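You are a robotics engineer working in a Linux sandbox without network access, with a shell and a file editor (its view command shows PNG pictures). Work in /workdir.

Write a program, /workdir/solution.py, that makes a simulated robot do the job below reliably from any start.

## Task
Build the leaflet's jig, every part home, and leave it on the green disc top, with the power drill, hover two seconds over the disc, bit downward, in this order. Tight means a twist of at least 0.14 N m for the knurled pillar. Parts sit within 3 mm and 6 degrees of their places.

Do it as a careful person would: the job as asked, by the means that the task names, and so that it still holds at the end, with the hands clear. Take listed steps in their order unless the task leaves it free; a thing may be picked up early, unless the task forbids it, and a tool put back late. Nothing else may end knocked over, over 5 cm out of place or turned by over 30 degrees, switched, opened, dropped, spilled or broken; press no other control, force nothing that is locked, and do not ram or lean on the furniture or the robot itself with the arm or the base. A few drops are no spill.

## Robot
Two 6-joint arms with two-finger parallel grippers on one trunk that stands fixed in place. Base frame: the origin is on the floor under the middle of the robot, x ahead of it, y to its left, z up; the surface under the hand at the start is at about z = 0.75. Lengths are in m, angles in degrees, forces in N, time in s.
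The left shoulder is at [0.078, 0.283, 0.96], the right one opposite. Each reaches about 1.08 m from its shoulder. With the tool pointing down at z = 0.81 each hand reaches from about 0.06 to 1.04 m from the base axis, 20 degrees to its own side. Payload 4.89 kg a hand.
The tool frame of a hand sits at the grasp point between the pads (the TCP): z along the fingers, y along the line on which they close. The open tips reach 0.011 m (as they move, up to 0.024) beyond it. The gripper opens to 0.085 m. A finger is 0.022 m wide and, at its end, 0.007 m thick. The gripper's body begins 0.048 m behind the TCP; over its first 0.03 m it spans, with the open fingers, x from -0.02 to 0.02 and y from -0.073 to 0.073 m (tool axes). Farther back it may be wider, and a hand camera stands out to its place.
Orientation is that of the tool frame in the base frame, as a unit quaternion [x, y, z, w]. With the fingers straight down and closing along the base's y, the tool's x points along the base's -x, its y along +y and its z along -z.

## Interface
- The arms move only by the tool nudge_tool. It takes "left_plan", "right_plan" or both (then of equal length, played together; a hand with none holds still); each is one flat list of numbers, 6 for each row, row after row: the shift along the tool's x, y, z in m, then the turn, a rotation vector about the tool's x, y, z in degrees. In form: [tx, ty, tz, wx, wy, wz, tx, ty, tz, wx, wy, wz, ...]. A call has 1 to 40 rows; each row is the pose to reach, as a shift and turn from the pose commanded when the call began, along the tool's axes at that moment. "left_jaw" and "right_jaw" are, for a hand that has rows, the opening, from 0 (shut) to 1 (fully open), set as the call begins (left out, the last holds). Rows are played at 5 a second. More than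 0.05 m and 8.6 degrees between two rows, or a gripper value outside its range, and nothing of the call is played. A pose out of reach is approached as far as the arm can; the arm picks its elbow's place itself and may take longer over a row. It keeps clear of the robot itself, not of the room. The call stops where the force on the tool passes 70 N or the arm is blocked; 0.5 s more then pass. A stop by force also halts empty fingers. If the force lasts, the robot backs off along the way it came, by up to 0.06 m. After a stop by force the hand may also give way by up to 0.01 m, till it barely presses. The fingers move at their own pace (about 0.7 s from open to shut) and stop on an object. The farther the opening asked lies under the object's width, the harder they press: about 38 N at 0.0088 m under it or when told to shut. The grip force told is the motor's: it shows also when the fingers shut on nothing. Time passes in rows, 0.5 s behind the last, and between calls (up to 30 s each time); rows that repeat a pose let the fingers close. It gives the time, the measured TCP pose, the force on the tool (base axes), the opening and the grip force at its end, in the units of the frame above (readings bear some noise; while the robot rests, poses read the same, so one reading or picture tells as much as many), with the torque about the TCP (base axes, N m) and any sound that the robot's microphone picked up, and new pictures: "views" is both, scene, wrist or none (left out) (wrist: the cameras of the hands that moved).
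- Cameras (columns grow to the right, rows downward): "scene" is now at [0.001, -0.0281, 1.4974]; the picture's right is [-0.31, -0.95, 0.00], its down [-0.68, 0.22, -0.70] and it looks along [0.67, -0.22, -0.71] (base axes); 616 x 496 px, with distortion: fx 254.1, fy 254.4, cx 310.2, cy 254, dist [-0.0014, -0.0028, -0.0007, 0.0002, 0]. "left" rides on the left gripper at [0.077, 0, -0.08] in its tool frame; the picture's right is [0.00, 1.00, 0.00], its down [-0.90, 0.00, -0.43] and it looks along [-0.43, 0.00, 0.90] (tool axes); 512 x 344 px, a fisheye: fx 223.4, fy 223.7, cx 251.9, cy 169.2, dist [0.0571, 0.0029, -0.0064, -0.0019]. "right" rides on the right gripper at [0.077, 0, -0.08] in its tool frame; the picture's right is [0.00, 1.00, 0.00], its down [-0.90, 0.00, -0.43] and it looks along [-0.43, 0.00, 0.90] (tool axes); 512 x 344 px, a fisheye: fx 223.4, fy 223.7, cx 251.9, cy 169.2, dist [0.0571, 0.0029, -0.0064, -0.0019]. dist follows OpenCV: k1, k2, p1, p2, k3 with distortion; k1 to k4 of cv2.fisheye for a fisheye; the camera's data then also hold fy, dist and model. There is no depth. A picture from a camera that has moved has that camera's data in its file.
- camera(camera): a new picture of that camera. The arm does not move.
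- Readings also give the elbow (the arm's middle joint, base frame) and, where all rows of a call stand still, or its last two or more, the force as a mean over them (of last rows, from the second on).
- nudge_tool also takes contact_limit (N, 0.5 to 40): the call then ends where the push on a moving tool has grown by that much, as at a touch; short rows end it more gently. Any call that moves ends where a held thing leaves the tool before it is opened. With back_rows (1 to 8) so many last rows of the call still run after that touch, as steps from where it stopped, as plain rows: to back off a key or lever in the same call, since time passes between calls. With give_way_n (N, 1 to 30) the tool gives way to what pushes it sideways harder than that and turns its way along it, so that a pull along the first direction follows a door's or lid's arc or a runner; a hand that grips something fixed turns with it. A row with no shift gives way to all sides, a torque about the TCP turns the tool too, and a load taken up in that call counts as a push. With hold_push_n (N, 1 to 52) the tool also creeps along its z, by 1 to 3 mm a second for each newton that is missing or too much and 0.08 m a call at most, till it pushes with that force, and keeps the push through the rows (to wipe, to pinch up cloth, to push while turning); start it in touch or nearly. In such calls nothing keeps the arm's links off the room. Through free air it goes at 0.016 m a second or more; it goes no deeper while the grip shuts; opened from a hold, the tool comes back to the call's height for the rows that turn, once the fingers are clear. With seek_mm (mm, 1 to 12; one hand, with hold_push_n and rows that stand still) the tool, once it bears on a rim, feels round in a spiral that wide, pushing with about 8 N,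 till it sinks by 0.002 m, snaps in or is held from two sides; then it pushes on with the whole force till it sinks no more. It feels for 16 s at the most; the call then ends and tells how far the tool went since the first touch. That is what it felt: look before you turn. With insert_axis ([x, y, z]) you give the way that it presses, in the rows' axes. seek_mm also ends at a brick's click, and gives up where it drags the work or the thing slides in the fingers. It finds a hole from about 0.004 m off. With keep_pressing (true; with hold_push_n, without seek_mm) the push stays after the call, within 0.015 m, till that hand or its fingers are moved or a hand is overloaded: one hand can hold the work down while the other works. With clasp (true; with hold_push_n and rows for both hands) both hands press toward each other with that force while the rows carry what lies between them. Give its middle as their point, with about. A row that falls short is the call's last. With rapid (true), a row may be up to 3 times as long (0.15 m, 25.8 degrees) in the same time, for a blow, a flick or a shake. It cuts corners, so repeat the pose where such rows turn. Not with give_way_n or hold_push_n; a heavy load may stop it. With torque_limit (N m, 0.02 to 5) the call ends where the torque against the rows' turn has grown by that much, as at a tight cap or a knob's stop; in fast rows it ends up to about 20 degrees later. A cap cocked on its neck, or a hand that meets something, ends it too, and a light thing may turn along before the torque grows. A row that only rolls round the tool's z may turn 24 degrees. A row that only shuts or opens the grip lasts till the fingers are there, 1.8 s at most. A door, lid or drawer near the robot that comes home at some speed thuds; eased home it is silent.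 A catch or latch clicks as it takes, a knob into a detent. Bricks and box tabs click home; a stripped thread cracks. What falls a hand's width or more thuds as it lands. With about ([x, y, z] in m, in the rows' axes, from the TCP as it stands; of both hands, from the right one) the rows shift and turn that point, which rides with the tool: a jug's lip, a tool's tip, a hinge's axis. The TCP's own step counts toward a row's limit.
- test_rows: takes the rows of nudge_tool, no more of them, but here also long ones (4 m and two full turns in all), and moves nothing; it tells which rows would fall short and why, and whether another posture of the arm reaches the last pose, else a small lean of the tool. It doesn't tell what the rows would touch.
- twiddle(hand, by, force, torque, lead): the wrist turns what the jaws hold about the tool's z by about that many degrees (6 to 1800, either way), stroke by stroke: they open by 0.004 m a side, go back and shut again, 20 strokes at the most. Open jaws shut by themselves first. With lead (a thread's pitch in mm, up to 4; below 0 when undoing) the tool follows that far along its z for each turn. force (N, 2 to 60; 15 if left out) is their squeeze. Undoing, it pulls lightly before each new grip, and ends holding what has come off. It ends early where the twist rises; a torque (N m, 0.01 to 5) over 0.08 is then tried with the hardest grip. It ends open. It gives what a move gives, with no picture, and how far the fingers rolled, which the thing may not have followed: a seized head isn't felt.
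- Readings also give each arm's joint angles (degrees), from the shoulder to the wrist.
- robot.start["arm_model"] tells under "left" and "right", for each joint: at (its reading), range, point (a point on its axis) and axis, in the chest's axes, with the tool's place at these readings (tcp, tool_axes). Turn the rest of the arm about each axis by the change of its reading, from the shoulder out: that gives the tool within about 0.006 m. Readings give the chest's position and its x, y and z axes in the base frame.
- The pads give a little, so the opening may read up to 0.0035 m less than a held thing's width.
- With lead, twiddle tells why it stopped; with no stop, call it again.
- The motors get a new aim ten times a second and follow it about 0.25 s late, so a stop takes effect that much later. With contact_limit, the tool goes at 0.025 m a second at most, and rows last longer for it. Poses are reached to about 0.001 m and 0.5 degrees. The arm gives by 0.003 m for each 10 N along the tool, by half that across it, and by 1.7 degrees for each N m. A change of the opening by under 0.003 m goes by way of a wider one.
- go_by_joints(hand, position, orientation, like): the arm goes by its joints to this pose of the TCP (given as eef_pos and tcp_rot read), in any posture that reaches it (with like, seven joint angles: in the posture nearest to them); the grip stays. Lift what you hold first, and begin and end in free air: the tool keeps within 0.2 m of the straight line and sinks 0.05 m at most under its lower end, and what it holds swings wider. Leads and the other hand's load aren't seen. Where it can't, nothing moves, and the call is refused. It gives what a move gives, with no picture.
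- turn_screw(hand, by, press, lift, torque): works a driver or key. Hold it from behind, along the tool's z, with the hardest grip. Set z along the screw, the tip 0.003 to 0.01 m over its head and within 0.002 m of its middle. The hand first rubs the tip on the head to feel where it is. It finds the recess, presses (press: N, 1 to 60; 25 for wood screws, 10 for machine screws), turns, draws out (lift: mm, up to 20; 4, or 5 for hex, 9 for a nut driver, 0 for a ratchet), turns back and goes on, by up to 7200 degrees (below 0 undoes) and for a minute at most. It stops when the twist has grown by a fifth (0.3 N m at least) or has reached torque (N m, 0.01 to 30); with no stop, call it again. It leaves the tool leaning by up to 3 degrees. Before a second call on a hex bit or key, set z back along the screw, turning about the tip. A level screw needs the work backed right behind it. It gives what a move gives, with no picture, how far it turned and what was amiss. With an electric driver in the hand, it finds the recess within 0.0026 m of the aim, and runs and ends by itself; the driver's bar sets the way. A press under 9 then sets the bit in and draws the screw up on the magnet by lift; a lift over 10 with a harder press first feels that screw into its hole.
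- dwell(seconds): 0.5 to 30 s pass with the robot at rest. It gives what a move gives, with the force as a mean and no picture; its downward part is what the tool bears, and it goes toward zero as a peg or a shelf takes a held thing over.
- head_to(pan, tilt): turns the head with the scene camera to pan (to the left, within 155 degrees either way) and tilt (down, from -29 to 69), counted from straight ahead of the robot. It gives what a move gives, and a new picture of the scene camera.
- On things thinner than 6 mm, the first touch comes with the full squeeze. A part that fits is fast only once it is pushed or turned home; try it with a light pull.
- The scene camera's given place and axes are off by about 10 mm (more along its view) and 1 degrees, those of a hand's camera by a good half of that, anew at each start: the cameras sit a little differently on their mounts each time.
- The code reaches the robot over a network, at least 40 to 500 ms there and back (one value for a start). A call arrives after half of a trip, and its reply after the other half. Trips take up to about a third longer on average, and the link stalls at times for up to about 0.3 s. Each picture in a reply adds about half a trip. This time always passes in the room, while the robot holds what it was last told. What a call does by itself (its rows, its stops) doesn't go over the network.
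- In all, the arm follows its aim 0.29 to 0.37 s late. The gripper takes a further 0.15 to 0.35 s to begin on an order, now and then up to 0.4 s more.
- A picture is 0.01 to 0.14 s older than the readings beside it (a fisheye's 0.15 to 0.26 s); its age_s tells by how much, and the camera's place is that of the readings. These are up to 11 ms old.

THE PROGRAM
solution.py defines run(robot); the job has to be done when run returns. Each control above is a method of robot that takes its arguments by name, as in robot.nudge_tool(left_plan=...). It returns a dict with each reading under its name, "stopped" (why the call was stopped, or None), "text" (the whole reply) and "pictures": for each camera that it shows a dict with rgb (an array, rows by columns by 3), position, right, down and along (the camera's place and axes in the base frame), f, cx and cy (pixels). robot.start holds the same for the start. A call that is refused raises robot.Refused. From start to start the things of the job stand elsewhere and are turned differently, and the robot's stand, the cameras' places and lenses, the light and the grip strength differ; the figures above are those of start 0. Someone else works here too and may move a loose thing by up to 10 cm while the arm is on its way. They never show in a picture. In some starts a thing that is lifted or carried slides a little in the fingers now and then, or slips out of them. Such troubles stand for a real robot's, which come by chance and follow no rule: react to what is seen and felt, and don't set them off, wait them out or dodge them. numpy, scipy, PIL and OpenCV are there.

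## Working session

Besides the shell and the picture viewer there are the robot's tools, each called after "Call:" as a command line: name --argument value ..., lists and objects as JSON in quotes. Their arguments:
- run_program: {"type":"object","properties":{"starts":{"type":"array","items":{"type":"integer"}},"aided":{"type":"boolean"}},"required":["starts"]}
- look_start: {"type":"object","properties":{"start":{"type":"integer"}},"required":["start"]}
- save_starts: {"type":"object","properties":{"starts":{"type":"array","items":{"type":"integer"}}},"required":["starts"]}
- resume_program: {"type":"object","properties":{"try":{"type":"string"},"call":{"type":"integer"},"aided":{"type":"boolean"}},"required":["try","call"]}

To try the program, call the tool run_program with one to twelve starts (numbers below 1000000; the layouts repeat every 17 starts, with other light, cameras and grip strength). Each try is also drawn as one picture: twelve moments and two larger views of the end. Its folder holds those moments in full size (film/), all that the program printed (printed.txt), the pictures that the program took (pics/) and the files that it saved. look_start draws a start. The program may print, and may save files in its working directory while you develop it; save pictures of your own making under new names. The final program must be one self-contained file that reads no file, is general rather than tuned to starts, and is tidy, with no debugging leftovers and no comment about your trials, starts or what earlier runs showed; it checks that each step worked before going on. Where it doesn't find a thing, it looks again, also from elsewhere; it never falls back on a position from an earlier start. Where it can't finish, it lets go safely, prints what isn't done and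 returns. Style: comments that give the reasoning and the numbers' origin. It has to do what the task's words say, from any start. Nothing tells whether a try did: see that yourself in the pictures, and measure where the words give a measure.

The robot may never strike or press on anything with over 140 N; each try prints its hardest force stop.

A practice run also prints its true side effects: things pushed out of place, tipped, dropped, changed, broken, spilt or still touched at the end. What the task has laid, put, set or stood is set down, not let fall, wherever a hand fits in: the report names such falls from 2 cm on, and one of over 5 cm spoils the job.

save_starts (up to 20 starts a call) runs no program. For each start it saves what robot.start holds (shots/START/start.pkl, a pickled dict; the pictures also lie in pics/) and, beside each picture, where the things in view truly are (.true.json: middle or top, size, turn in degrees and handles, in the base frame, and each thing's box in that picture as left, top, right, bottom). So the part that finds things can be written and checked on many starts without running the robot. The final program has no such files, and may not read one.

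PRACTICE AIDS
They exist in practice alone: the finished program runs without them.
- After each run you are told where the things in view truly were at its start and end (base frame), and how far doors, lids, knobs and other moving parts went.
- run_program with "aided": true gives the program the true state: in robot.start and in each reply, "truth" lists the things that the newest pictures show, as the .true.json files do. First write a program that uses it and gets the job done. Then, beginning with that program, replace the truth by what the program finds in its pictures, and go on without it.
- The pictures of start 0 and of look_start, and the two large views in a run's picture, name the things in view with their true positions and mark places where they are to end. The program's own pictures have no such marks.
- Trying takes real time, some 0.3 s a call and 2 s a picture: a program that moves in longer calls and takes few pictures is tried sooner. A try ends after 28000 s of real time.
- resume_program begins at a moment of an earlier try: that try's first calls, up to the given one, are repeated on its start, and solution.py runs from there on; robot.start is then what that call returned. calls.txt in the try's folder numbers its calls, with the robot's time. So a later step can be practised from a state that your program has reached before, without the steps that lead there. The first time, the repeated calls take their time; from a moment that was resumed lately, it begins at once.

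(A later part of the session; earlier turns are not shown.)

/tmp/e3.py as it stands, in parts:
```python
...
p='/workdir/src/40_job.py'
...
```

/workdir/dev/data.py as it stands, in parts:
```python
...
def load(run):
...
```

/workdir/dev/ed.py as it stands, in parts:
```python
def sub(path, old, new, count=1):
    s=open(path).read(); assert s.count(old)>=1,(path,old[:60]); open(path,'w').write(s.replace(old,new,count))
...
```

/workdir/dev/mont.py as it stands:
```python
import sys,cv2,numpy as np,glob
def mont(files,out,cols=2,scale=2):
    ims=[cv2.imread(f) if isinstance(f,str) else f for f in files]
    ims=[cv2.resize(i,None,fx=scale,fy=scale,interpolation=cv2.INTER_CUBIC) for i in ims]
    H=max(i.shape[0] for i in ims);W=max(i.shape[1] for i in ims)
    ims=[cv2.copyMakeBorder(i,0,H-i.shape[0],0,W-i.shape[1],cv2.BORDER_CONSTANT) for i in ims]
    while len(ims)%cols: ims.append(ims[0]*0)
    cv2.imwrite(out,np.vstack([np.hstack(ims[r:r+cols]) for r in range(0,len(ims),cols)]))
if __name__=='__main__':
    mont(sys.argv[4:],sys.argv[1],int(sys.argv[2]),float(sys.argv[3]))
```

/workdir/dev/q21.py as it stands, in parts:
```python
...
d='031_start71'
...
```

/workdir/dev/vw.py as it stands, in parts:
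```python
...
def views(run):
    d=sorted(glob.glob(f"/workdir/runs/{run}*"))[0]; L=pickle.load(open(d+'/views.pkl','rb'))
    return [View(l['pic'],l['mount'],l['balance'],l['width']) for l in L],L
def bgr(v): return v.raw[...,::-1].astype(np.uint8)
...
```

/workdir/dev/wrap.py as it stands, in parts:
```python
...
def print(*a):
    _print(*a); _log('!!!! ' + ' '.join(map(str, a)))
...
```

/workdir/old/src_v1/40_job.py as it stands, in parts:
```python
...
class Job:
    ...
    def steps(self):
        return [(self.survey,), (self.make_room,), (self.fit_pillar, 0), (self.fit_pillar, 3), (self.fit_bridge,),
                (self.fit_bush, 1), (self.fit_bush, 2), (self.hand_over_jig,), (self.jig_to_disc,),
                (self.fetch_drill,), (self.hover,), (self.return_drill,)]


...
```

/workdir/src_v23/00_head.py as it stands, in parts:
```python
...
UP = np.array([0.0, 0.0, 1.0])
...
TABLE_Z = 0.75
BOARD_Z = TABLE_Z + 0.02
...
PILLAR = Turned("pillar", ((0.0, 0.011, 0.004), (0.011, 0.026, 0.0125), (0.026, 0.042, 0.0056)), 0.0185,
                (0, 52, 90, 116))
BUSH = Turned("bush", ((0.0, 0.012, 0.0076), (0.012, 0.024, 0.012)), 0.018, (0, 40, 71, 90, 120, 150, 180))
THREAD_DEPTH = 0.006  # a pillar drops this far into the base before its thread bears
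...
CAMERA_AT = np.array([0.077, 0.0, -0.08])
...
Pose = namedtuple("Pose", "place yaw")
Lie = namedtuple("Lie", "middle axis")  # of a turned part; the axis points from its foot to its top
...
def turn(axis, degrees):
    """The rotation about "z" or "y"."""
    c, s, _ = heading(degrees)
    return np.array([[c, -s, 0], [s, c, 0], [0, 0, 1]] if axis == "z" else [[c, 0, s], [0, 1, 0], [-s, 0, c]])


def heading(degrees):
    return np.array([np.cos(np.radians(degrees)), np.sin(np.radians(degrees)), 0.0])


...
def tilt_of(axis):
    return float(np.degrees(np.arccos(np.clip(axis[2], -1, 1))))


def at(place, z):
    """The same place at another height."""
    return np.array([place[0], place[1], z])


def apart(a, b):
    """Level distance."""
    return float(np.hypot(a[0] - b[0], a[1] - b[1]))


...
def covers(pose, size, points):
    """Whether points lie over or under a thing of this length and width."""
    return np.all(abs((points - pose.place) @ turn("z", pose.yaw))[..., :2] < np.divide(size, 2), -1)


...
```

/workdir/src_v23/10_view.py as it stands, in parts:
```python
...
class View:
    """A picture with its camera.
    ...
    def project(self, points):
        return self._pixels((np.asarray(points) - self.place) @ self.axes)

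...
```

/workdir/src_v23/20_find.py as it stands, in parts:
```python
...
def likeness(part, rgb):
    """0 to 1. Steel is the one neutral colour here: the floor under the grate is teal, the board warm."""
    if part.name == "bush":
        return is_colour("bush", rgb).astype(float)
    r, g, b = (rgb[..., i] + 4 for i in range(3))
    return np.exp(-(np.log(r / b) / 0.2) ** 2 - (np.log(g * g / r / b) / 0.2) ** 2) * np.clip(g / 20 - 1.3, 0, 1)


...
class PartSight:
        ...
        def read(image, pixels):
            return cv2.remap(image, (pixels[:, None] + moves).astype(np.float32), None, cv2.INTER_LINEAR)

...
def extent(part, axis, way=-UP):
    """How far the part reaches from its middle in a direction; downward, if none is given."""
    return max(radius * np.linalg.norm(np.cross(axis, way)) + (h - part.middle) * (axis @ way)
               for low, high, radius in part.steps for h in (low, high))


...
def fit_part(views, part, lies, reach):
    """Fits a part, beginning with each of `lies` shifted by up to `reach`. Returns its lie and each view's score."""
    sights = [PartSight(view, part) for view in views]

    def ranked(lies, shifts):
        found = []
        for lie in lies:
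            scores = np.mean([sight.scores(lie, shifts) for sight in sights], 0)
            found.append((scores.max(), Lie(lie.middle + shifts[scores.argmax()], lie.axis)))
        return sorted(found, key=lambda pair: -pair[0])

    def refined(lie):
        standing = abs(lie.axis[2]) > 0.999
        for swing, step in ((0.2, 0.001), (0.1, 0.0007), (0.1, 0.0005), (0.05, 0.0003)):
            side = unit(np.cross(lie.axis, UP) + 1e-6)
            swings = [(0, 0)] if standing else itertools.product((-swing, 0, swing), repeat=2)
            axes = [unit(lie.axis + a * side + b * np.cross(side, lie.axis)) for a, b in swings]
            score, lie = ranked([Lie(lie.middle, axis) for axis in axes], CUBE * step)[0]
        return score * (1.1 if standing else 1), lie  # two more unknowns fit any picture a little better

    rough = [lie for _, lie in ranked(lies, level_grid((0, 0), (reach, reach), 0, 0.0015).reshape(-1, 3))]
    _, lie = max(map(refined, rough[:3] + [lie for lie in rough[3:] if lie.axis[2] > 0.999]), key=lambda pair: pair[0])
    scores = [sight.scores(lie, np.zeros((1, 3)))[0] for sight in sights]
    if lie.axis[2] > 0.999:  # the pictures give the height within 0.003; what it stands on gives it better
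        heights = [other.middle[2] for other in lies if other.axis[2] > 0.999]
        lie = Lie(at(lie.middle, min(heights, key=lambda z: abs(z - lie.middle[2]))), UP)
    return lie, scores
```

```bash
cd /workdir && python3 - <<'E'
import glob,re,collections
# grip widths on parts, over all logged runs
W=collections.defaultdict(list)
for f in sorted(glob.glob('runs/0[12-3]*/log.txt')):
    run=f.split('/')[1]
    if int(run[:3])<20: continue
    L=open(f).read().split('\n')
    for i,l in enumerate(L):
        m=re.search(r'(fit_bush|fit_pillar)/take_part/grasp/rest n=3 0\.01\d.* w=([\d.]+) g=([\d.]+)',l)
        if m and float(m[3])>8:
            # outcome
            out='ok'
            for k in L[i+1:i+22]:
                if k.startswith('!!!!'): out=k[5:70];break
                if k.startswith('===='): break
            W[m[1]].append((float(m[2]),run,out))
for k,v in W.items():
    print(k,len(v),sorted(collections.Counter(w for w,_,_ in v).items()))
    nominal=0.0238 if 'bush' in k else 0.0248
    for w,r,o in v:
        if abs(w-nominal)>0.0005: print('   ',w,r,o)
    print(collections.Counter(re.sub(r' \d','',o) for _,_,o in v))
E
```

```text
fit_pillar 149 [(0.024, 1), (0.0241, 1), (0.0242, 3), (0.0243, 6), (0.0244, 5), (0.0245, 14), (0.0246, 16), (0.0247, 32), (0.0248, 37), (0.0249, 20), (0.025, 8), (0.0251, 1), (0.0252, 1), (0.0254, 1), (0.0255, 3)]
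    0.0255 020_start5 fit pillar: the base is no longer where it was
    0.0243 021_start12 ok
    0.0255 022_start16 ok
    0.0241 022_start34 ok
    0.0255 023_start40 ok
    0.0242 026_start44 fit pillar: the pillar 1 did not go in
    0.0243 026_start44 fit pillar: the pillar 1 did not go in
    0.0242 026_start44 fit pillar: the pillar 1 did not go in
    0.024 026_start44 fit pillar: the pillar 1 did not go in
    0.0242 026_start44 fit pillar: the pillar 1 did not go in
    0.0243 026_start53 fit pillar: the pillar 2 slipped out of the fingers
    0.0254 026_start53 ok
    0.0243 027_start52 ok
    0.0243 032_start80 ok
    0.0243 032_start81 ok
Counter({'ok': 124, 'fit pillar: the pillar did not go in': 10, 'fit pillar: the base is no longer where it was': 7, 'fit pillar: the pillar slipped out of the fingers': 7, 'fit pillar: the pillar met something on its way': 1})
fit_bush 134 [(0.0215, 1), (0.0217, 1), (0.0218, 1), (0.0219, 9), (0.022, 8), (0.0221, 8), (0.0222, 11), (0.0223, 3), (0.0224, 7), (0.0225, 6), (0.0226, 2), (0.0227, 1), (0.023, 1), (0.0231, 3), (0.0232, 1), (0.0234, 5), (0.0235, 4), (0.0236, 8), (0.0237, 7), (0.0238, 8), (0.0239, 15), (0.024, 10), (0.0241, 9), (0.0242, 4), (0.0258, 1)]
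    0.022 020_start25 ok
    0.022 020_start31 ok
    0.0224 020_start38 ok
    0.0232 021_start12 ok
    0.0221 021_start31 fit bush: the bush 2 slipped out of the fingers
    0.0222 021_start38 ok
    0.0221 021_start5 fit bush: the bush 2 slipped out of the fingers
    0.0222 021_start5 ok
    0.0218 021_start5 ok
    0.0231 022_start13 ok
    0.0222 022_start13 ok
    0.0223 022_start14 ok
    0.0219 022_start15 ok
    0.0219 022_start16 ok
    0.0215 022_start34 fit bush: the bush 2 slipped out of the fingers
    0.022 022_start34 ok
    0.0227 022_start35 ok
    0.0222 022_start41 fit bush: the bush 2 slipped out of the fingers
    0.0223 022_start42 ok
    0.022 025_start37 ok
    0.0224 025_start48 ok
    0.0225 026_start43 ok
    0.0222 026_start45 ok
    0.0224 026_start51 fit bush: the bush 2 slipped out of the fingers
    0.0219 026_start51 ok
    0.0224 026_start53 ok
    0.0219 026_start54 ok
    0.0224 026_start55 ok
    0.023 027_start47 ok
    0.0222 027_start47 ok
    0.0222 027_start50 ok
    0.0226 027_start52 ok
    0.022 027_start56 ok
    0.0226 027_start56 ok
    0.022 027_start58 ok
    0.0219 030_start60 ok
    0.0231 030_start61 ok
    0.0221 030_start62 ok
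    0.0231 030_start64 ok
    0.022 030_start64 ok
    0.0219 030_start65 ok
    0.0222 031_start66 ok
    0.0222 031_start67 ok
    0.0224 031_start68 ok
    0.0219 031_start69 fit bush: the bush 2 slipped out of the fingers
    0.0221 031_start69 ok
    0.0219 031_start70 fit bush: the bush 1 slipped out of the fingers
    0.0221 031_start71 fit bush: the bush 2 slipped out of the fingers
    0.0225 031_start72 ok
    0.0222 031_start73 ok
    0.0221 031_start73 fit bush: the bush 2 slipped out of the fingers
    0.0217 032_start79 fit bush: the bush 2 slipped out of the fingers
    0.0258 032_start80 fit bush: the bush did not click in
    0.0225 032_start80 ok
    0.0225 032_start81 ok
    0.022 032_start82 ok
    0.0221 032_start83 ok
    0.0223 032_start84 ok
    0.0225 032_start85 ok
    0.0219 032_start86 ok
    0.0221 032_start88 ok
    0.0225 032_start90 ok
    0.0224 032_start90 ok
    0.0222 032_start93 ok
Counter({'ok': 115, 'fit bush: the bush slipped out of the fingers': 18, 'fit bush: the bush did not click in': 1})
```

```bash
cd /workdir && python3 - <<'E'
import glob,re,collections
import numpy as np
rows=[]
for f in sorted(glob.glob('runs/0[12-3]*/log.txt')):
    run=f.split('/')[1]
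    if int(run[:3])<20: continue
    L=open(f).read().split('\n')
    for i,l in enumerate(L):
        if re.search(r"fit_bush/rest n=5",l):
            z=float(re.search(r'p=\[[^,]+, [^,]+, ([\d.]+)',l)[1])
            z0=float(re.search(r'p=\[[^,]+, [^,]+, ([\d.]+)',L[i-1])[1])
            where=[j-i for j in range(i-3,min(i+8,len(L))) if 'snap' in L[j]]
            rows.append((z,z0,run,where))
print(len(rows))
print(collections.Counter(tuple(r[3]) for r in rows))
z=np.array([r[0] for r in rows]); print(np.sort(z))
for r in rows:
    if not any(w<=0 for w in r[3]): print(r)
E
cat dev/state.py; sed -n 1,40p dev/q21.py; grep -l "fit_part" dev/q*.py dev/e2*.py
```

```text
124
Counter({(-1,): 111, (4,): 4, (): 4, (0,): 4, (0, 4): 1})
[0.8337 0.8338 0.8338 0.8339 0.8339 0.8339 0.8339 0.8339 0.834  0.834
 0.8341 0.8341 0.8341 0.8341 0.8342 0.8343 0.8343 0.8344 0.8344 0.8344
 0.8344 0.8345 0.8345 0.8345 0.8345 0.8345 0.8346 0.8348 0.8348 0.8348
 0.8348 0.8349 0.8349 0.835  0.835  0.835  0.835  0.8351 0.8352 0.8352
 0.8353 0.8353 0.8353 0.8354 0.8354 0.8354 0.8354 0.8355 0.8355 0.8355
 0.8355 0.8356 0.8356 0.8356 0.8356 0.8356 0.8356 0.8356 0.8356 0.8357
 0.8357 0.8357 0.8357 0.8357 0.8357 0.8357 0.8357 0.8358 0.8358 0.8359
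 0.8359 0.8359 0.8359 0.8359 0.8359 0.836  0.836  0.836  0.836  0.8361
 0.8361 0.8361 0.8361 0.8362 0.8362 0.8362 0.8362 0.8363 0.8363 0.8363
 0.8363 0.8363 0.8363 0.8363 0.8364 0.8364 0.8364 0.8364 0.8364 0.8364
 0.8364 0.8365 0.8365 0.8365 0.8365 0.8366 0.8366 0.8366 0.8366 0.8366
 0.8367 0.8367 0.8368 0.8369 0.8371 0.8371 0.8372 0.8375 0.8375 0.8376
 0.8378 0.838  0.8391 0.8417]
(0.8338, 0.8348, '020_start38', [4])
(0.8357, 0.8366, '022_start13', [4])
(0.836, 0.8361, '022_start14', [])
(0.8344, 0.8347, '022_start14', [])
(0.8339, 0.8341, '031_start73', [4])
(0.8417, 0.8442, '032_start80', [])
(0.8378, 0.8393, '032_start80', [])
(0.8339, 0.834, '032_start86', [4])
exec(open('/workdir/dev/vw.py').read().split("if __name__")[0])
exec(compile(open('/workdir/src/40_job.py').read(),'40_job','exec'))
def state(run,i):
    d=sorted(glob.glob(f"/workdir/runs/{run}*"))[0]; S=pickle.load(open(d+'/states.pkl','rb'))
    name,a,t,calls,job,room,hands=S[i]
    J=Job.__new__(Job); J.room=Room(); vars(J.room).update(eval(room)); vars(J).update(eval(job))
    for side,h in zip(('left','right'),hands):
        H=Hand.__new__(Hand); vars(H).update(eval(h)); H.room=J.room; setattr(J,side,H)
    return J
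exec(open('/workdir/dev/state.py').read())
d='031_start71'
S=pickle.load(open('/workdir/runs/'+d+'/states.pkl','rb')); print([s[0] for s in S])
J=state(d,len(S)-1); print(J.drill,J.room.disc,J.board)
J.forget(BUSH)
H=J.right; J.note(BASE,Pose(np.array([0.65,0.21,0.784]),39.0))
g=plate_grip(BASE,J.plates[BASE],39,0)
e=J.room.things.pop('base'); H.load=held(balls_of(*e),*g); H.place,H.axes=raised(g,0.025); H.aim=H.now
along=bearing(J.room.disc-H.root); end=Pose(J.room.disc+0.085*heading(along-90)+UP*BASE.thick,along)
goal=raised(plate_grip(BASE,end,H.handy(end.yaw),0),0.02)
print('ends',H.gap([H.now],0.054),H.gap([goal],0.054), 'way',H.way_to(goal,0.054))
back = heading(bearing(H.root - goal[0]))
for z in (1.04,1.12):
  for away in (0,0.08,0.16):
    way=[(at(place + back * away, max(place[2], z)), axes) for place, axes in (H.now, goal)] + [goal]
    print(z,away,[round(H.gap([a,b],0.054),3) for a,b in zip([H.now]+way,way)])
dev/q8.py
dev/e21.py
dev/e22.py
```

```bash
cd /workdir && cat dev/vw.py; cat dev/q8.py; du -sh runs; ls runs/032_start80; python3 - <<'E'
import pickle
V=pickle.load(open('/workdir/runs/032_start80/views.pkl','rb'))
for i,v in enumerate(V):
    if 'inspect' in v['who'] and i>40: print(i,v['who'],[ (t['centre'],t['yaw'],t['tilt']) for t in v['truth'] if 'bush' in t['name'] and 'tilt' in t])
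print(V[53]['truth'][:3])
E
```

```text
exec(open('/workdir/dev/data.py').read())
def views(run):
    d=sorted(glob.glob(f"/workdir/runs/{run}*"))[0]; L=pickle.load(open(d+'/views.pkl','rb'))
    return [View(l['pic'],l['mount'],l['balance'],l['width']) for l in L],L
def bgr(v): return v.raw[...,::-1].astype(np.uint8)
if __name__=='__main__' and len(sys.argv)>2:
    V,L=views(sys.argv[1]); idx=[int(a) for a in sys.argv[4:]]
    mont([bgr(V[i]) for i in idx],'/workdir/pics/m.png',int(sys.argv[2]),float(sys.argv[3]))
import re,glob,sys
for f in sorted(glob.glob('/workdir/runs/%s*/log.txt'%sys.argv[1])):
    L=open(f).read().split('\n'); out=[]; g=None
    P=lambda l: eval(re.search(r'p=(\[.*?\])',l)[1])
    for i,l in enumerate(L):
        if 'grasp/rest' in l: g=l; last=None
        if g and ('set_down/feel' in l or 'enter/feel' in l) and last is None:
            last=l; kind='drill' if 'drill' in g else 'plate' if 'take_plate' in g else 'part'
            if kind!='part' and 'enter' not in l:
                dz=(P(l)[2]-P(g)[2])*1000; dz=min((dz-k for k in (0,20,-20,227)),key=abs)
                out.append(f"{kind}:{dz:.0f}")
        if 'slipped out' in l:
            prev=[x for x in L[:i] if re.match(r'\d',x) and 'check' not in x and 'withdraw' not in x][-1]
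            nxt=next((x for x in L[i:] if 'fit_part' in x or ('bridge' in l and 'TRUE jig bridge' in x)),'')
            out.append(f"<{l.split(': the ')[1][:6]} after {float(prev.split()[0])-float(g.split()[0]):.0f}s {'/'.join(prev.split()[2].split('/')[-3:-1])} {re.search(r'tilt ([0-9]+)',nxt)[0] if nxt else ''}>")
    print(f.split('/')[-2],*out)
5.8G	runs
calls.txt
err.npy
film
film.png
log.txt
pics
printed.txt
solution.py
states.pkl
views.pkl
46 fit_bush/take_part/find_part/inspect/look_at [([0.606, 0.175, 0.77], 0.0, 0), ([0.526, 0.155, 0.762], 54.0, 0)]
47 fit_bush/take_part/find_part/inspect/look_at [([0.606, 0.175, 0.77], 0.0, 0), ([0.526, 0.155, 0.762], 54.0, 0)]
53 fit_bush/take_part/find_part/inspect/look_at [([0.605, 0.173, 0.774], 1.0, 15), ([0.526, 0.155, 0.762], 54.0, 0)]
54 fit_bush/take_part/find_part/inspect/look_at [([0.605, 0.173, 0.774], 1.0, 15), ([0.526, 0.155, 0.762], 54.0, 0)]
61 fit_bush/take_part/find_part/inspect/look_at [([0.758, 0.232, 0.817], -97.0, 35), ([0.526, 0.155, 0.762], 54.0, 0)]
62 fit_bush/take_part/find_part/inspect/look_at [([0.758, 0.232, 0.817], -97.0, 35), ([0.526, 0.155, 0.762], 54.0, 0)]
68 fit_bush/take_part/find_part/inspect/look_at [([0.758, 0.232, 0.817], -98.0, 37), ([0.526, 0.155, 0.762], 54.0, 0)]
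69 fit_bush/take_part/find_part/inspect/look_at [([0.758, 0.232, 0.817], -98.0, 37), ([0.526, 0.155, 0.762], 54.0, 0)]
76 fit_bush/take_part/find_part/inspect/look_at [([0.761, 0.239, 0.817], 100.0, 37), ([0.526, 0.155, 0.762], 54.0, 0)]
77 fit_bush/take_part/find_part/inspect/look_at [([0.761, 0.239, 0.817], 100.0, 37), ([0.526, 0.155, 0.762], 54.0, 0)]
82 fit_bush/take_part/find_part/inspect/look_at [([0.761, 0.239, 0.817], 100.0, 37), ([0.526, 0.155, 0.762], 54.0, 0)]
83 fit_bush/take_part/find_part/inspect/look_at [([0.761, 0.239, 0.817], 100.0, 37), ([0.526, 0.155, 0.762], 54.0, 0)]
88 fit_bush/take_part/find_part/inspect/look_at [([0.761, 0.239, 0.817], 100.0, 37), ([0.526, 0.155, 0.762], 54.0, 0)]
89 fit_bush/take_part/find_part/inspect/look_at [([0.761, 0.239, 0.817], 100.0, 37), ([0.526, 0.155, 0.762], 54.0, 0)]
94 fit_bush/take_part/find_part/inspect/look_at [([0.761, 0.239, 0.817], 100.0, 37), ([0.526, 0.155, 0.762], 54.0, 0)]
95 fit_bush/take_part/find_part/inspect/look_at [([0.761, 0.239, 0.817], 100.0, 37), ([0.526, 0.155, 0.762], 54.0, 0)]
[{'name': 'green disc top', 'top': [0.768, -0.463, 0.997], 'size': [0.32, 0.32], 'yaw': 5.0}, {'name': 'jig base', 'centre': [0.752, 0.214, 0.777], 'size': [0.176, 0.054, 0.014], 'yaw': -108.0, 'tilt': 0, 'foot_top_z': [0.77, 0.784]}, {'name': 'jig bridge', 'centre': [0.752, 0.215, 0.804], 'size': [0.16, 0.04, 0.012], 'yaw': -108.0, 'tilt': 0, 'foot_top_z': [0.798, 0.81]}]
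```

```bash
cd /workdir && cat > dev/q28.py <<'E'
exec(open('/workdir/dev/vw.py').read().split("if __name__")[0])
V,L=views('032_start80')
ims=[]
for i in (46,47,53,54,61,62,68,69,76,77):
    t=[t for t in L[i]['truth'] if 'bush' in t['name']][0]
    u,v=np.round(V[i].project(np.array(t['centre']))).astype(int).ravel()
    im=np.pad(bgr(V[i]),((40,40),(40,40),(0,0)))[v:v+80,u:u+80]
    ims.append(cv2.resize(im,None,fx=3.5,fy=3.5,interpolation=cv2.INTER_CUBIC))
cv2.imwrite('/workdir/pics/m.png',np.vstack([np.hstack(ims[0::2]),np.hstack(ims[1::2])]))
E
python3 dev/q28.py; cat dev/data.py | head -20
```

```text
import sys,pickle,glob,time,os
sys.path.insert(0,'/workdir/dev')
for f in sorted(glob.glob('/workdir/src/[0-3]*.py')): exec(compile(open(f).read(),f,'exec'))
from mont import mont
np.set_printoptions(precision=4,suppress=True,linewidth=160)
def load(run):
    L=pickle.load(open(run+'/log.pkl','rb'))
    T={}
    for l in L:
        for t in l[4] or []:
            if 'centre' in t: T.setdefault(t['name'],{})[tuple(t['centre'])]=t
    T={k:list(v.values()) for k,v in T.items()}
    V=[(l[0],View(l[2],width=l[3][l[1]+'_width'] if l[1]!='scene' else 0.085)) for l in L]
    return V,T,L
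def calib(V,T,tags=('survey','plates','low'),verbose=False):
    vs=[v for t,v in V if t in tags]
    poses={}
    for p in (BASE,BRIDGE):
        for v in vs[1:]:
            q=spot_plate(v,p,BOARD_Z+p.thick)
```

View /workdir/pics/m.png

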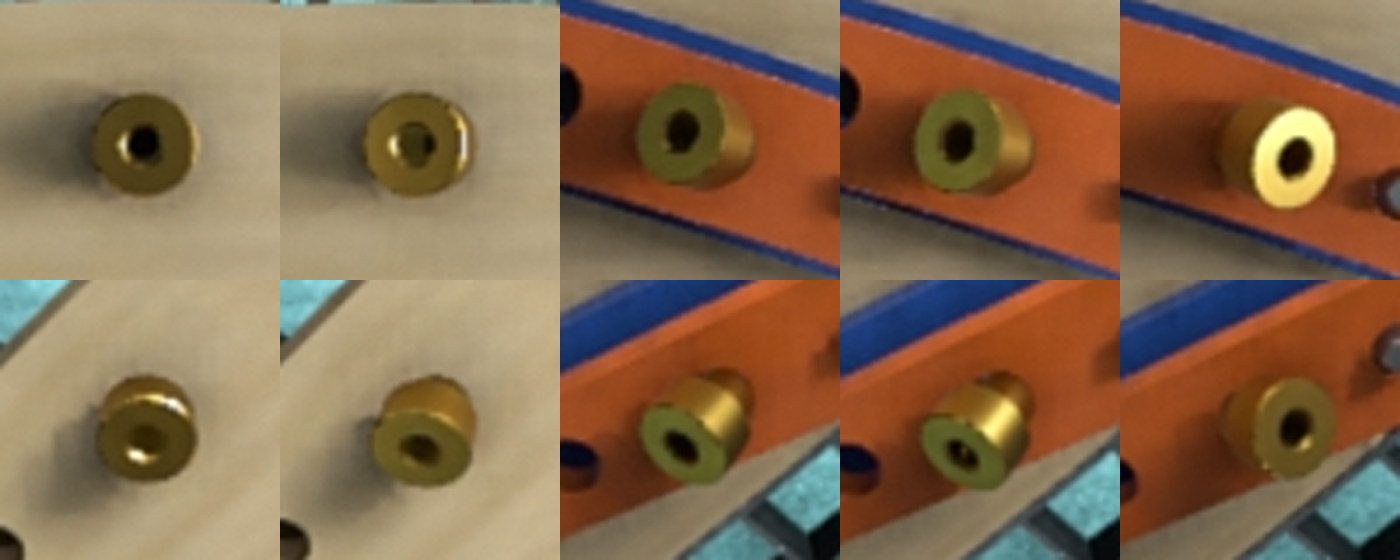

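```bash
cd /workdir && cp -r src src_v24 && python3 - <<'E'
exec(open('dev/ed.py').read())
import inspect; print(open('dev/ed.py').read())
E
cat > dev/q29.py <<'E'
# collect all inspections with truth into one small file
exec(open('/workdir/dev/vw.py').read().split("if __name__")[0])
import re
cases=[]
for d in sorted(glob.glob('/workdir/runs/0[23]*')):
    if not os.path.exists(d+'/views.pkl'): continue
    try: L=pickle.load(open(d+'/views.pkl','rb'))
    except Exception as e: print(d,e); continue
    if not L or not any(l.get('truth') for l in L): continue
    last={}
    i=0
    while i<len(L):
        l=L[i]
        for t in l['truth'] or []:
            if t['name'] in('jig base','jig bridge','jig board') and 'centre' in t: last[t['name']]=t
        if 'inspect' in l['who'] and i+1<len(L) and 'inspect' in L[i+1]['who']:
            v=View(l['pic'],l['mount'],l['balance'],l['width'])
            cases.append(dict(run=os.path.basename(d),i=i,who=l['who'],views=L[i:i+2],last=dict(last)))
            i+=1
        i+=1
    # which part was sought
    log=open(d+'/log.txt').read().split('\n'); step=None; kind={}
    for s in log:
        if s.startswith('===='): step=s.split()[1]
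        m=re.match(r'\s+view (\d+)',s)
        if m: kind[int(m[1])]=step
    for c in cases:
        if c['run']==os.path.basename(d): c['part']='bush' if kind.get(c['i'])=='fit_bush' else 'pillar'
print(len(cases)); pickle.dump(cases,open('/workdir/dev/inspections.pkl','wb'))
E
OMP_NUM_THREADS=1 python3 dev/q29.py; ls -la dev/inspections.pkl
```

```text
def sub(path, old, new, count=1):
    s=open(path).read(); assert s.count(old)>=1,(path,old[:60]); open(path,'w').write(s.replace(old,new,count))
def between(path, a, b, new):
    s=open(path).read(); i=s.index(a); j=s.index(b,i) if b else len(s); open(path,'w').write(s[:i]+new+s[j:])

439
-rw-r--r-- 1 agent agent 466730134 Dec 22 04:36 dev/inspections.pkl
```

```bash
cd /workdir && cat > dev/q30.py <<'E'
exec(open('/workdir/dev/vw.py').read().split("if __name__")[0])
from multiprocessing import Pool
old_resting=resting
def new_resting(part, near, floors):
    def lies(body, floors, tilts):
        axes = [turn("z", yaw) @ turn("y", tilt) @ UP
                for tilt in tilts for yaw in range(0, 360, 24 if tilt % 180 else 360)]
        return [Lie(at(near, floor + extent(body, axis)), axis) for floor in floors for axis in axes]
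    return (lies(part, floors, part.tilts)
            + lies(part._replace(steps=part.steps[1:]), [f for f in floors if f > TABLE_Z], (0, 15, 35))
            + lies(part, [f - THREAD_DEPTH for f in floors if f > BOARD_Z and part is PILLAR], (0,)))
C=pickle.load(open('/workdir/dev/inspections.pkl','rb'))
def one(k):
    c=C[k]; part=BUSH if c['part']=='bush' else PILLAR
    V=[View(l['pic'],l['mount'],l['balance'],l['width']) for l in c['views']]
    l=c['views'][0]; cam=l['place']+l['axes']@CAMERA_AT
    T=[t for l in c['views'] for t in l['truth'] or [] if part.name in t['name'] and 'tilt' in t]
    if not T or 'jig board' not in c['last']: return None
    t=min(T,key=lambda t:apart(t['centre'],cam))
    if apart(t['centre'],cam)>0.02: return None
    near=at(cam,t['centre'][2]+0.005)
    def supports(p):
        h=np.full(len(p),TABLE_Z)
        for n,top in (('jig board',0.01),('jig base',0.007),('jig bridge',0.006)):
            q=c['last'].get(n)
            if q and q['tilt']<5: h=np.maximum(h,covers(Pose(np.array(q['centre']),q['yaw']),q['size'][:2],p)*(q['centre'][2]+top))
        return h
    floors=set(supports(near + np.array([0.02 * heading(yaw) for yaw in range(0, 360, 45)])))
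    out=[]
    for r in (old_resting,new_resting):
        t0=time.process_time(); lie,s=fit_part(V,part,r(part,near,floors),0.018); out.append((lie,s,time.process_time()-t0))
    return c['run'],c['i'],part.name,t,out
if __name__=='__main__':
    with Pool(2) as p: R=[r for r in p.map(one,range(len(C)),4) if r]
    pickle.dump([(a,b,c,d,[(tuple(l),s,t) for l,s,t in o]) for a,b,c,d,o in R],open('/workdir/dev/q30.pkl','wb'))
    print(len(R),np.mean([[o[2] for o in r[4]] for r in R],0))
    for run,i,name,t,out in R:
        e=[abs(tilt_of(o[0].axis)-t['tilt']) for o in out]
        if max(e)>8 or abs(e[0]-e[1])>3:
            print(run,i,name,t['centre'],t['tilt'],' | '.join(f"{np.round(o[0].middle,3)} {tilt_of(o[0].axis):.0f} {np.round(o[1],2)}" for o in out))
E
OMP_NUM_THREADS=1 timeout 3000 python3 dev/q30.py > dev/q30.out 2>&1; cat dev/q30.out
```

```text
Still running in the background as job /tmp/bash_jobs.1000/e0a71d3ec1ee (pid 11800).
```

```bash
cd /workdir; cat dev/q30.out; ps aux | grep q30 | head -5
```

```text
agent    11803  0.0  0.0   7696  3216 ?        S    04:36   0:00 timeout 3000 python3 dev/q30.py
agent    12016  0.0  0.0   4320  2632 ?        S    04:56   0:00 grep q30
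```

```bash
cd /workdir && cat dev/q30.out | cut -c1-170
```

```text
366 [3.107  3.6785]
026_start44 25 pillar [0.517, 0.288, 0.771] 180 [0.519 0.287 0.768] 0 [0.31 0.25] | [0.519 0.287 0.768] 0 [0.31 0.25]
026_start44 34 pillar [0.515, 0.286, 0.771] 180 [0.516 0.284 0.768] 0 [0.3  0.24] | [0.516 0.284 0.768] 0 [0.3  0.24]
026_start44 52 pillar [0.514, 0.283, 0.771] 180 [0.516 0.283 0.768] 0 [0.25 0.26] | [0.516 0.283 0.768] 0 [0.25 0.26]
026_start44 61 pillar [0.514, 0.282, 0.771] 180 [0.516 0.282 0.768] 0 [0.28 0.27] | [0.516 0.282 0.768] 0 [0.28 0.27]
026_start44 70 pillar [0.512, 0.282, 0.771] 180 [0.514 0.281 0.768] 0 [0.32 0.25] | [0.514 0.281 0.768] 0 [0.32 0.25]
026_start44 79 pillar [0.511, 0.28, 0.771] 180 [0.513 0.279 0.768] 0 [0.33 0.26] | [0.513 0.279 0.768] 0 [0.33 0.26]
026_start44 88 pillar [0.51, 0.278, 0.771] 180 [0.511 0.277 0.768] 0 [0.33 0.24] | [0.511 0.277 0.768] 0 [0.33 0.24]
028_start45 47 bush [0.609, 0.196, 0.781] 90 [0.613 0.2   0.782] 87 [0.61 0.62] | [0.613 0.195 0.779] 9 [0.46 0.38]
028_start45 58 bush [0.609, 0.196, 0.781] 90 [0.613 0.2   0.781] 90 [0.58 0.65] | [0.611 0.195 0.78 ] 11 [0.47 0.39]
028_start50 31 pillar [0.56, 0.199, 0.782] 90 [0.559 0.203 0.78 ] 93 [0.35 0.25] | [0.561 0.2   0.778] 0 [0.22 0.18]
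028_start50 57 bush [0.562, 0.196, 0.781] 90 [0.566 0.203 0.781] 87 [0.61 0.6 ] | [0.563 0.197 0.788] 0 [0.4  0.36]
028_start55 23 pillar [0.663, 0.111, 0.791] 180 [0.664 0.113 0.788] 0 [0.48 0.24] | [0.664 0.113 0.788] 0 [0.48 0.24]
028_start55 32 pillar [0.662, 0.112, 0.791] 180 [0.663 0.114 0.788] 0 [0.49 0.25] | [0.663 0.114 0.788] 0 [0.49 0.25]
028_start55 41 pillar [0.662, 0.113, 0.791] 180 [0.663 0.115 0.788] 0 [0.51 0.26] | [0.663 0.115 0.788] 0 [0.51 0.26]
028_start55 78 bush [0.659, 0.046, 0.781] 90 [0.663 0.054 0.781] 87 [0.73 0.58] | [0.661 0.049 0.782] 11 [0.48 0.42]
028_start58 23 pillar [0.605, 0.147, 0.782] 90 [0.602 0.148 0.783] 93 [0.33 0.24] | [0.604 0.146 0.778] 0 [0.24 0.24]
028_start58 31 pillar [0.605, 0.145, 0.782] 90 [0.602 0.147 0.782] 90 [0.32 0.26] | [0.604 0.144 0.778] 0 [0.26 0.25]
028_start58 47 bush [0.61, 0.144, 0.781] 90 [0.611 0.148 0.781] 87 [0.61 0.63] | [0.611 0.142 0.776] 0 [0.41 0.4 ]
028_start58 58 bush [0.609, 0.144, 0.781] 90 [0.61  0.148 0.781] 90 [0.56 0.67] | [0.608 0.144 0.782] 10 [0.46 0.43]
030_start62 30 bush [0.527, 0.142, 0.762] 0 [0.525 0.142 0.771] 15 [0.46 0.65] | [0.525 0.142 0.771] 15 [0.46 0.65]
032_start80 53 bush [0.605, 0.173, 0.774] 15 [0.606 0.172 0.776] 0 [0.61 0.5 ] | [0.606 0.172 0.776] 11 [0.65 0.63]
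032_start80 61 bush [0.758, 0.232, 0.817] 35 [0.757 0.23  0.824] 39 [0.28 0.56] | [0.758 0.23  0.82 ] 24 [0.32 0.53]
032_start80 68 bush [0.758, 0.232, 0.817] 37 [0.758 0.23  0.824] 34 [0.34 0.53] | [0.758 0.229 0.82 ] 23 [0.37 0.53]
032_start80 76 bush [0.761, 0.239, 0.817] 37 [0.774 0.239 0.802] 21 [0.13 0.47] | [0.774 0.239 0.802] 21 [0.13 0.47]
032_start80 82 bush [0.761, 0.239, 0.817] 37 [0.764 0.244 0.821] 167 [0.2  0.31] | [0.765 0.244 0.821] 29 [0.14 0.4 ]
032_start80 88 bush [0.761, 0.239, 0.817] 37 [0.773 0.24  0.804] 24 [0.14 0.47] | [0.773 0.24  0.804] 24 [0.14 0.47]
032_start80 94 bush [0.761, 0.239, 0.817] 37 [0.772 0.24  0.806] 21 [0.16 0.44] | [0.772 0.24  0.806] 21 [0.16 0.44]
```

```bash
cd /workdir && grep -n "COLOURS" -A22 src/10_view.py | sed -n 1,50p; cat > dev/q31.py <<'E'
exec(open('/workdir/dev/vw.py').read().split("if __name__")[0])
V,L=views('032_start80')
ims=[]
for i in (53,54,61,62,68,69,76,77,82,83):
    t=[t for t in L[i]['truth'] if 'bush' in t['name']][0]
    u,v=np.round(V[i].project(np.array(t['centre']))).astype(int).ravel()
    m=likeness(BUSH,V[i].raw*V[i].balance)
    im=np.pad((m*255).astype(np.uint8),40)[v:v+80,u:u+80]
    if i==76: print(V[i].raw[v-6:v+8:3,u+2:u+14:3].reshape(-1,3), V[i].balance)
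    ims.append(cv2.resize(im,None,fx=3,fy=3,interpolation=cv2.INTER_NEAREST))
cv2.imwrite('/workdir/pics/m.png',np.vstack([np.hstack(ims[0::2]),np.hstack(ims[1::2])]))
E
python3 dev/q31.py
```

```text
[[121.  86.  27.]
 [255. 249. 180.]
 [255. 255. 177.]
 [255. 255. 170.]
 [248. 242. 170.]
 [254. 255. 168.]
 [255. 255. 165.]
 [255. 255. 168.]
 [255. 255. 165.]
 [255. 254. 160.]
 [128. 117.  59.]
 [ 45.  33.   0.]
 [253. 246. 144.]
 [171. 160.  88.]
 [ 28.  11.   0.]
 [ 33.  14.   0.]
 [252. 235. 128.]
 [ 85.  70.  18.]
 [ 30.  12.   0.]
 [ 29.  10.   0.]] [1.0309 1.     0.9725]
```

View /workdir/pics/m.png

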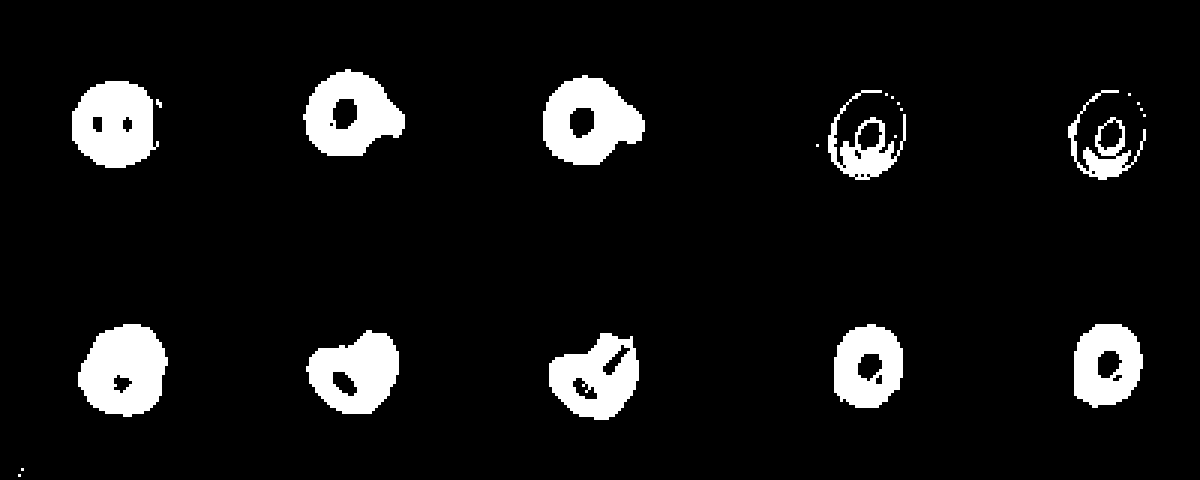

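```bash
cd /workdir && grep -n "def is_colour" -B3 -A24 src/10_view.py
```

```text
84-    return np.stack([x, y, np.full_like(x, z)], -1)
85-
86-
87:def is_colour(name, rgb):
88-    """Ratios of the channels, so that brightness drops out; the limits leave room for a colour cast."""
89-    r, g, b = (rgb[..., i].astype(np.float32) + 4 for i in range(3))
90-    if name == "base":
91-        return (b > 1.3 * g) & (b > 1.7 * r) & (b > 45)
92-    if name == "bridge":
93-        return (r > 1.5 * g) & (r > 2.1 * b) & (r > 60)
94-    if name == "switch":  # the same orange, but against the light it is a dark red
95-        return (r > 1.33 * g) & (r > 1.45 * b) & (r > 32)
96-    if name == "bush":
97-        return (g > 1.9 * b) & (r > 1.9 * b) & (r < 1.55 * g) & (r > 0.85 * g) & (g > 30)
98-    return (r > 1.1 * b) & (r < 1.5 * g) & (g > 1.08 * b) & (g < 1.9 * b) & (r > 60)  # the board's wood
99-
100-
101-def rectangles(views, colour, grid, speck=1):
102-    """Patches of a colour as rectangles in the grid's plane: (middle, yaw of the long side, length, width).
103-
104-    Most of the views must agree, and what is thinner than `speck` steps of the grid is left out.
105-    """
106-    votes = sum((is_colour(colour, rgb) - 0.45) * seen for rgb, seen in (v.sample(grid) for v in views))
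107-    mask = cv2.morphologyEx((votes > 0).astype(np.uint8), cv2.MORPH_OPEN, np.ones((speck, speck), np.uint8))
108-    step = grid[1, 0, 0] - grid[0, 0, 0]
109-    found = []
110-    for outline in cv2.findContours(mask, cv2.RETR_EXTERNAL, cv2.CHAIN_APPROX_SIMPLE)[0]:
111-        corners = cv2.boxPoints(cv2.minAreaRect(outline))[:, ::-1] * step + grid[0, 0, :2]
```

```bash
cd /workdir && python3 - <<'E'
exec(open('dev/ed.py').read())
sub('src/10_view.py','''        return (g > 1.9 * b) & (r > 1.9 * b) & (r < 1.55 * g) & (r > 0.85 * g) & (g > 30)
''','''        glare = (r > 235) & (g > 235) & (g > 1.4 * b)  # red and green are clipped there, so the yellow pales
        return glare | (g > 1.9 * b) & (r > 1.9 * b) & (r < 1.55 * g) & (r > 0.85 * g) & (g > 30)
''')
sub('src/20_find.py','''    _, lie = max(map(refined, rough[:3] + [lie for lie in rough[3:] if lie.axis[2] > 0.999]), key=lambda pair: pair[0])
''','''    upright = [lie for lie in rough if lie.axis[2] > 0.999]
    cocked = Lie(upright[0].middle, turn("y", 3) @ UP)  # free to swing, as a part may have jammed askew in a hole
    starts = upright + [cocked] + [lie for lie in rough[:3] if lie.axis[2] <= 0.999]
    _, lie = max(map(refined, starts), key=lambda pair: pair[0])
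''')
s=open('dev/q30.py').read()
s=s.replace("for r in (old_resting,new_resting):","for r in (old_resting,):").replace("q30.pkl","q32.pkl")
s=s[:s.index("    print(len(R),np.mean")]+'''    O={(r[0],r[1]):r[4][0] for r in pickle.load(open('/workdir/dev/q30.pkl','rb'))}
    print(len(R),np.mean([r[4][0][2] for r in R]))
    for run,i,name,t,out in R:
        o=O[run,i]; out=[(Lie(*o[0]),o[1],o[2])]+out
        e=[abs(tilt_of(o[0].axis)-t['tilt']) for o in out]
        if 170>max(e)>8 or abs(e[0]-e[1])>2 or np.linalg.norm(out[0][0].middle-out[1][0].middle)>0.001:
            print(run,i,name,t['centre'],t['tilt'],' | '.join(f"{np.round(o[0].middle,3)} {tilt_of(o[0].axis):.0f} {np.round(o[1],2)}" for o in out))
'''
open('dev/q32.py','w').write(s)
E
cat > dev/q33.py <<'E'
exec(open('/workdir/dev/vw.py').read().split("if __name__")[0])
# how often does the glare rule fire, and where?
rows=[]
for d in sorted(glob.glob('/workdir/runs/03[0-2]*')+glob.glob('/workdir/runs/02[67]*')):
    L=pickle.load(open(d+'/views.pkl','rb'))
    for i,l in enumerate(L):
        rgb=l['pic']['rgb']*l['balance']+4; r,g,b=rgb[...,0],rgb[...,1],rgb[...,2]
        n=int(((r>235)&(g>235)&(g>1.4*b)&(g<1.9*b)).sum())
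        rows.append((n,os.path.basename(d),i,l['who'][-40:]))
rows.sort(reverse=True); print(len(rows),sum(r[0]>30 for r in rows))
for r in rows[:14]: print(r)
E
OMP_NUM_THREADS=1 python3 dev/q33.py; (OMP_NUM_THREADS=1 timeout 3000 python3 dev/q32.py > dev/q32.out 2>&1 &)
```

```text
3209 119
(1956, '032_start90', 2, 'survey/overview/look_at')
(363, '030_start64', 67, 'jig_to_disc/move_base/take_plate/confirm')
(358, '032_start93', 44, 'jig_to_disc/move_base/take_plate/confirm')
(335, '031_start70', 64, 'jig_to_disc/move_base/take_plate/confirm')
(293, '027_start58', 38, 'fit_bush/confirm')
(276, '026_start53', 56, 'fit_bush/confirm')
(265, '027_start58', 33, 'fit_bush/confirm')
(240, '032_start79', 56, 'jig_to_disc/move_base/take_plate/confirm')
(236, '027_start52', 32, 'fit_bush/take_part/approach_part')
(231, '026_start53', 51, 'fit_bush/confirm')
(229, '032_start78', 50, 'fit_bush/confirm')
(227, '031_start68', 75, 'fit_bush/confirm')
(225, '032_start80', 72, 'fit_bush/locate/look_at')
(211, '027_start49', 150, 'llar/take_part/find_part/inspect/look_at')
```

```bash
cd /workdir && cat > dev/q34.py <<'E'
exec(open('/workdir/dev/vw.py').read().split("if __name__")[0])
ims=[]
for run,i in (('032_start90',2),('030_start64',67),('027_start52',32),('027_start49',150)):
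    V,L=views(run); im=bgr(V[i]).copy(); rgb=V[i].raw*V[i].balance+4; r,g,b=rgb[...,0],rgb[...,1],rgb[...,2]
    im[(r>235)&(g>235)&(g>1.4*b)&(g<1.9*b)]=(255,0,255); ims.append(im); print(V[i].balance)
mont(ims,'/workdir/pics/m.png',2,1.0)
E
OMP_NUM_THREADS=1 python3 dev/q34.py
```

```text
[1. 1. 1.]
[1.0548 1.     0.9624]
[0.9826 1.     1.0126]
[1.0225 1.     0.993 ]
```

View /workdir/pics/m.png

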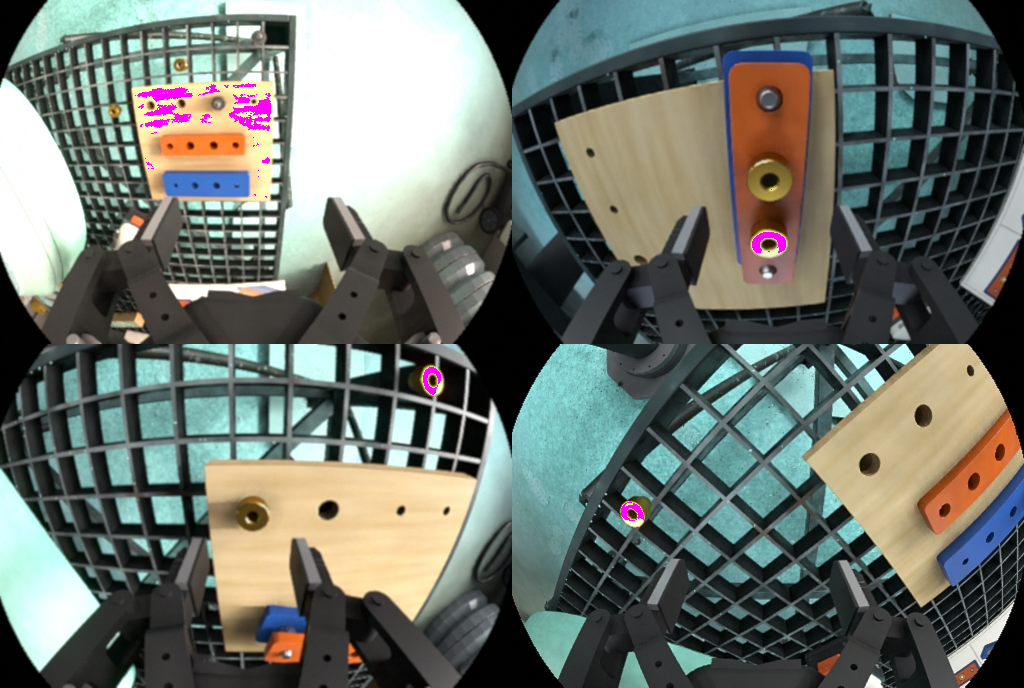

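```bash
cd /workdir && cat > dev/q34.py <<'E'
exec(open('/workdir/dev/vw.py').read().split("if __name__")[0])
for run,i in (('032_start90',2),('030_start64',67),('027_start52',32),('027_start49',150),('032_start80',76)):
    V,L=views(run); rgb=V[i].raw*V[i].balance+4; r,g,b=rgb[...,0],rgb[...,1],rgb[...,2]
    print(run,[int(((r>235)&(g>t)&(g>1.4*b)&(g<1.9*b)).sum()) for t in (235,240,245,250)])
E
OMP_NUM_THREADS=1 python3 dev/q34.py
```

```text
032_start90 [1956, 1485, 948, 404]
030_start64 [363, 330, 256, 134]
027_start52 [236, 221, 194, 155]
027_start49 [211, 200, 198, 191]
032_start80 [173, 156, 138, 112]
```

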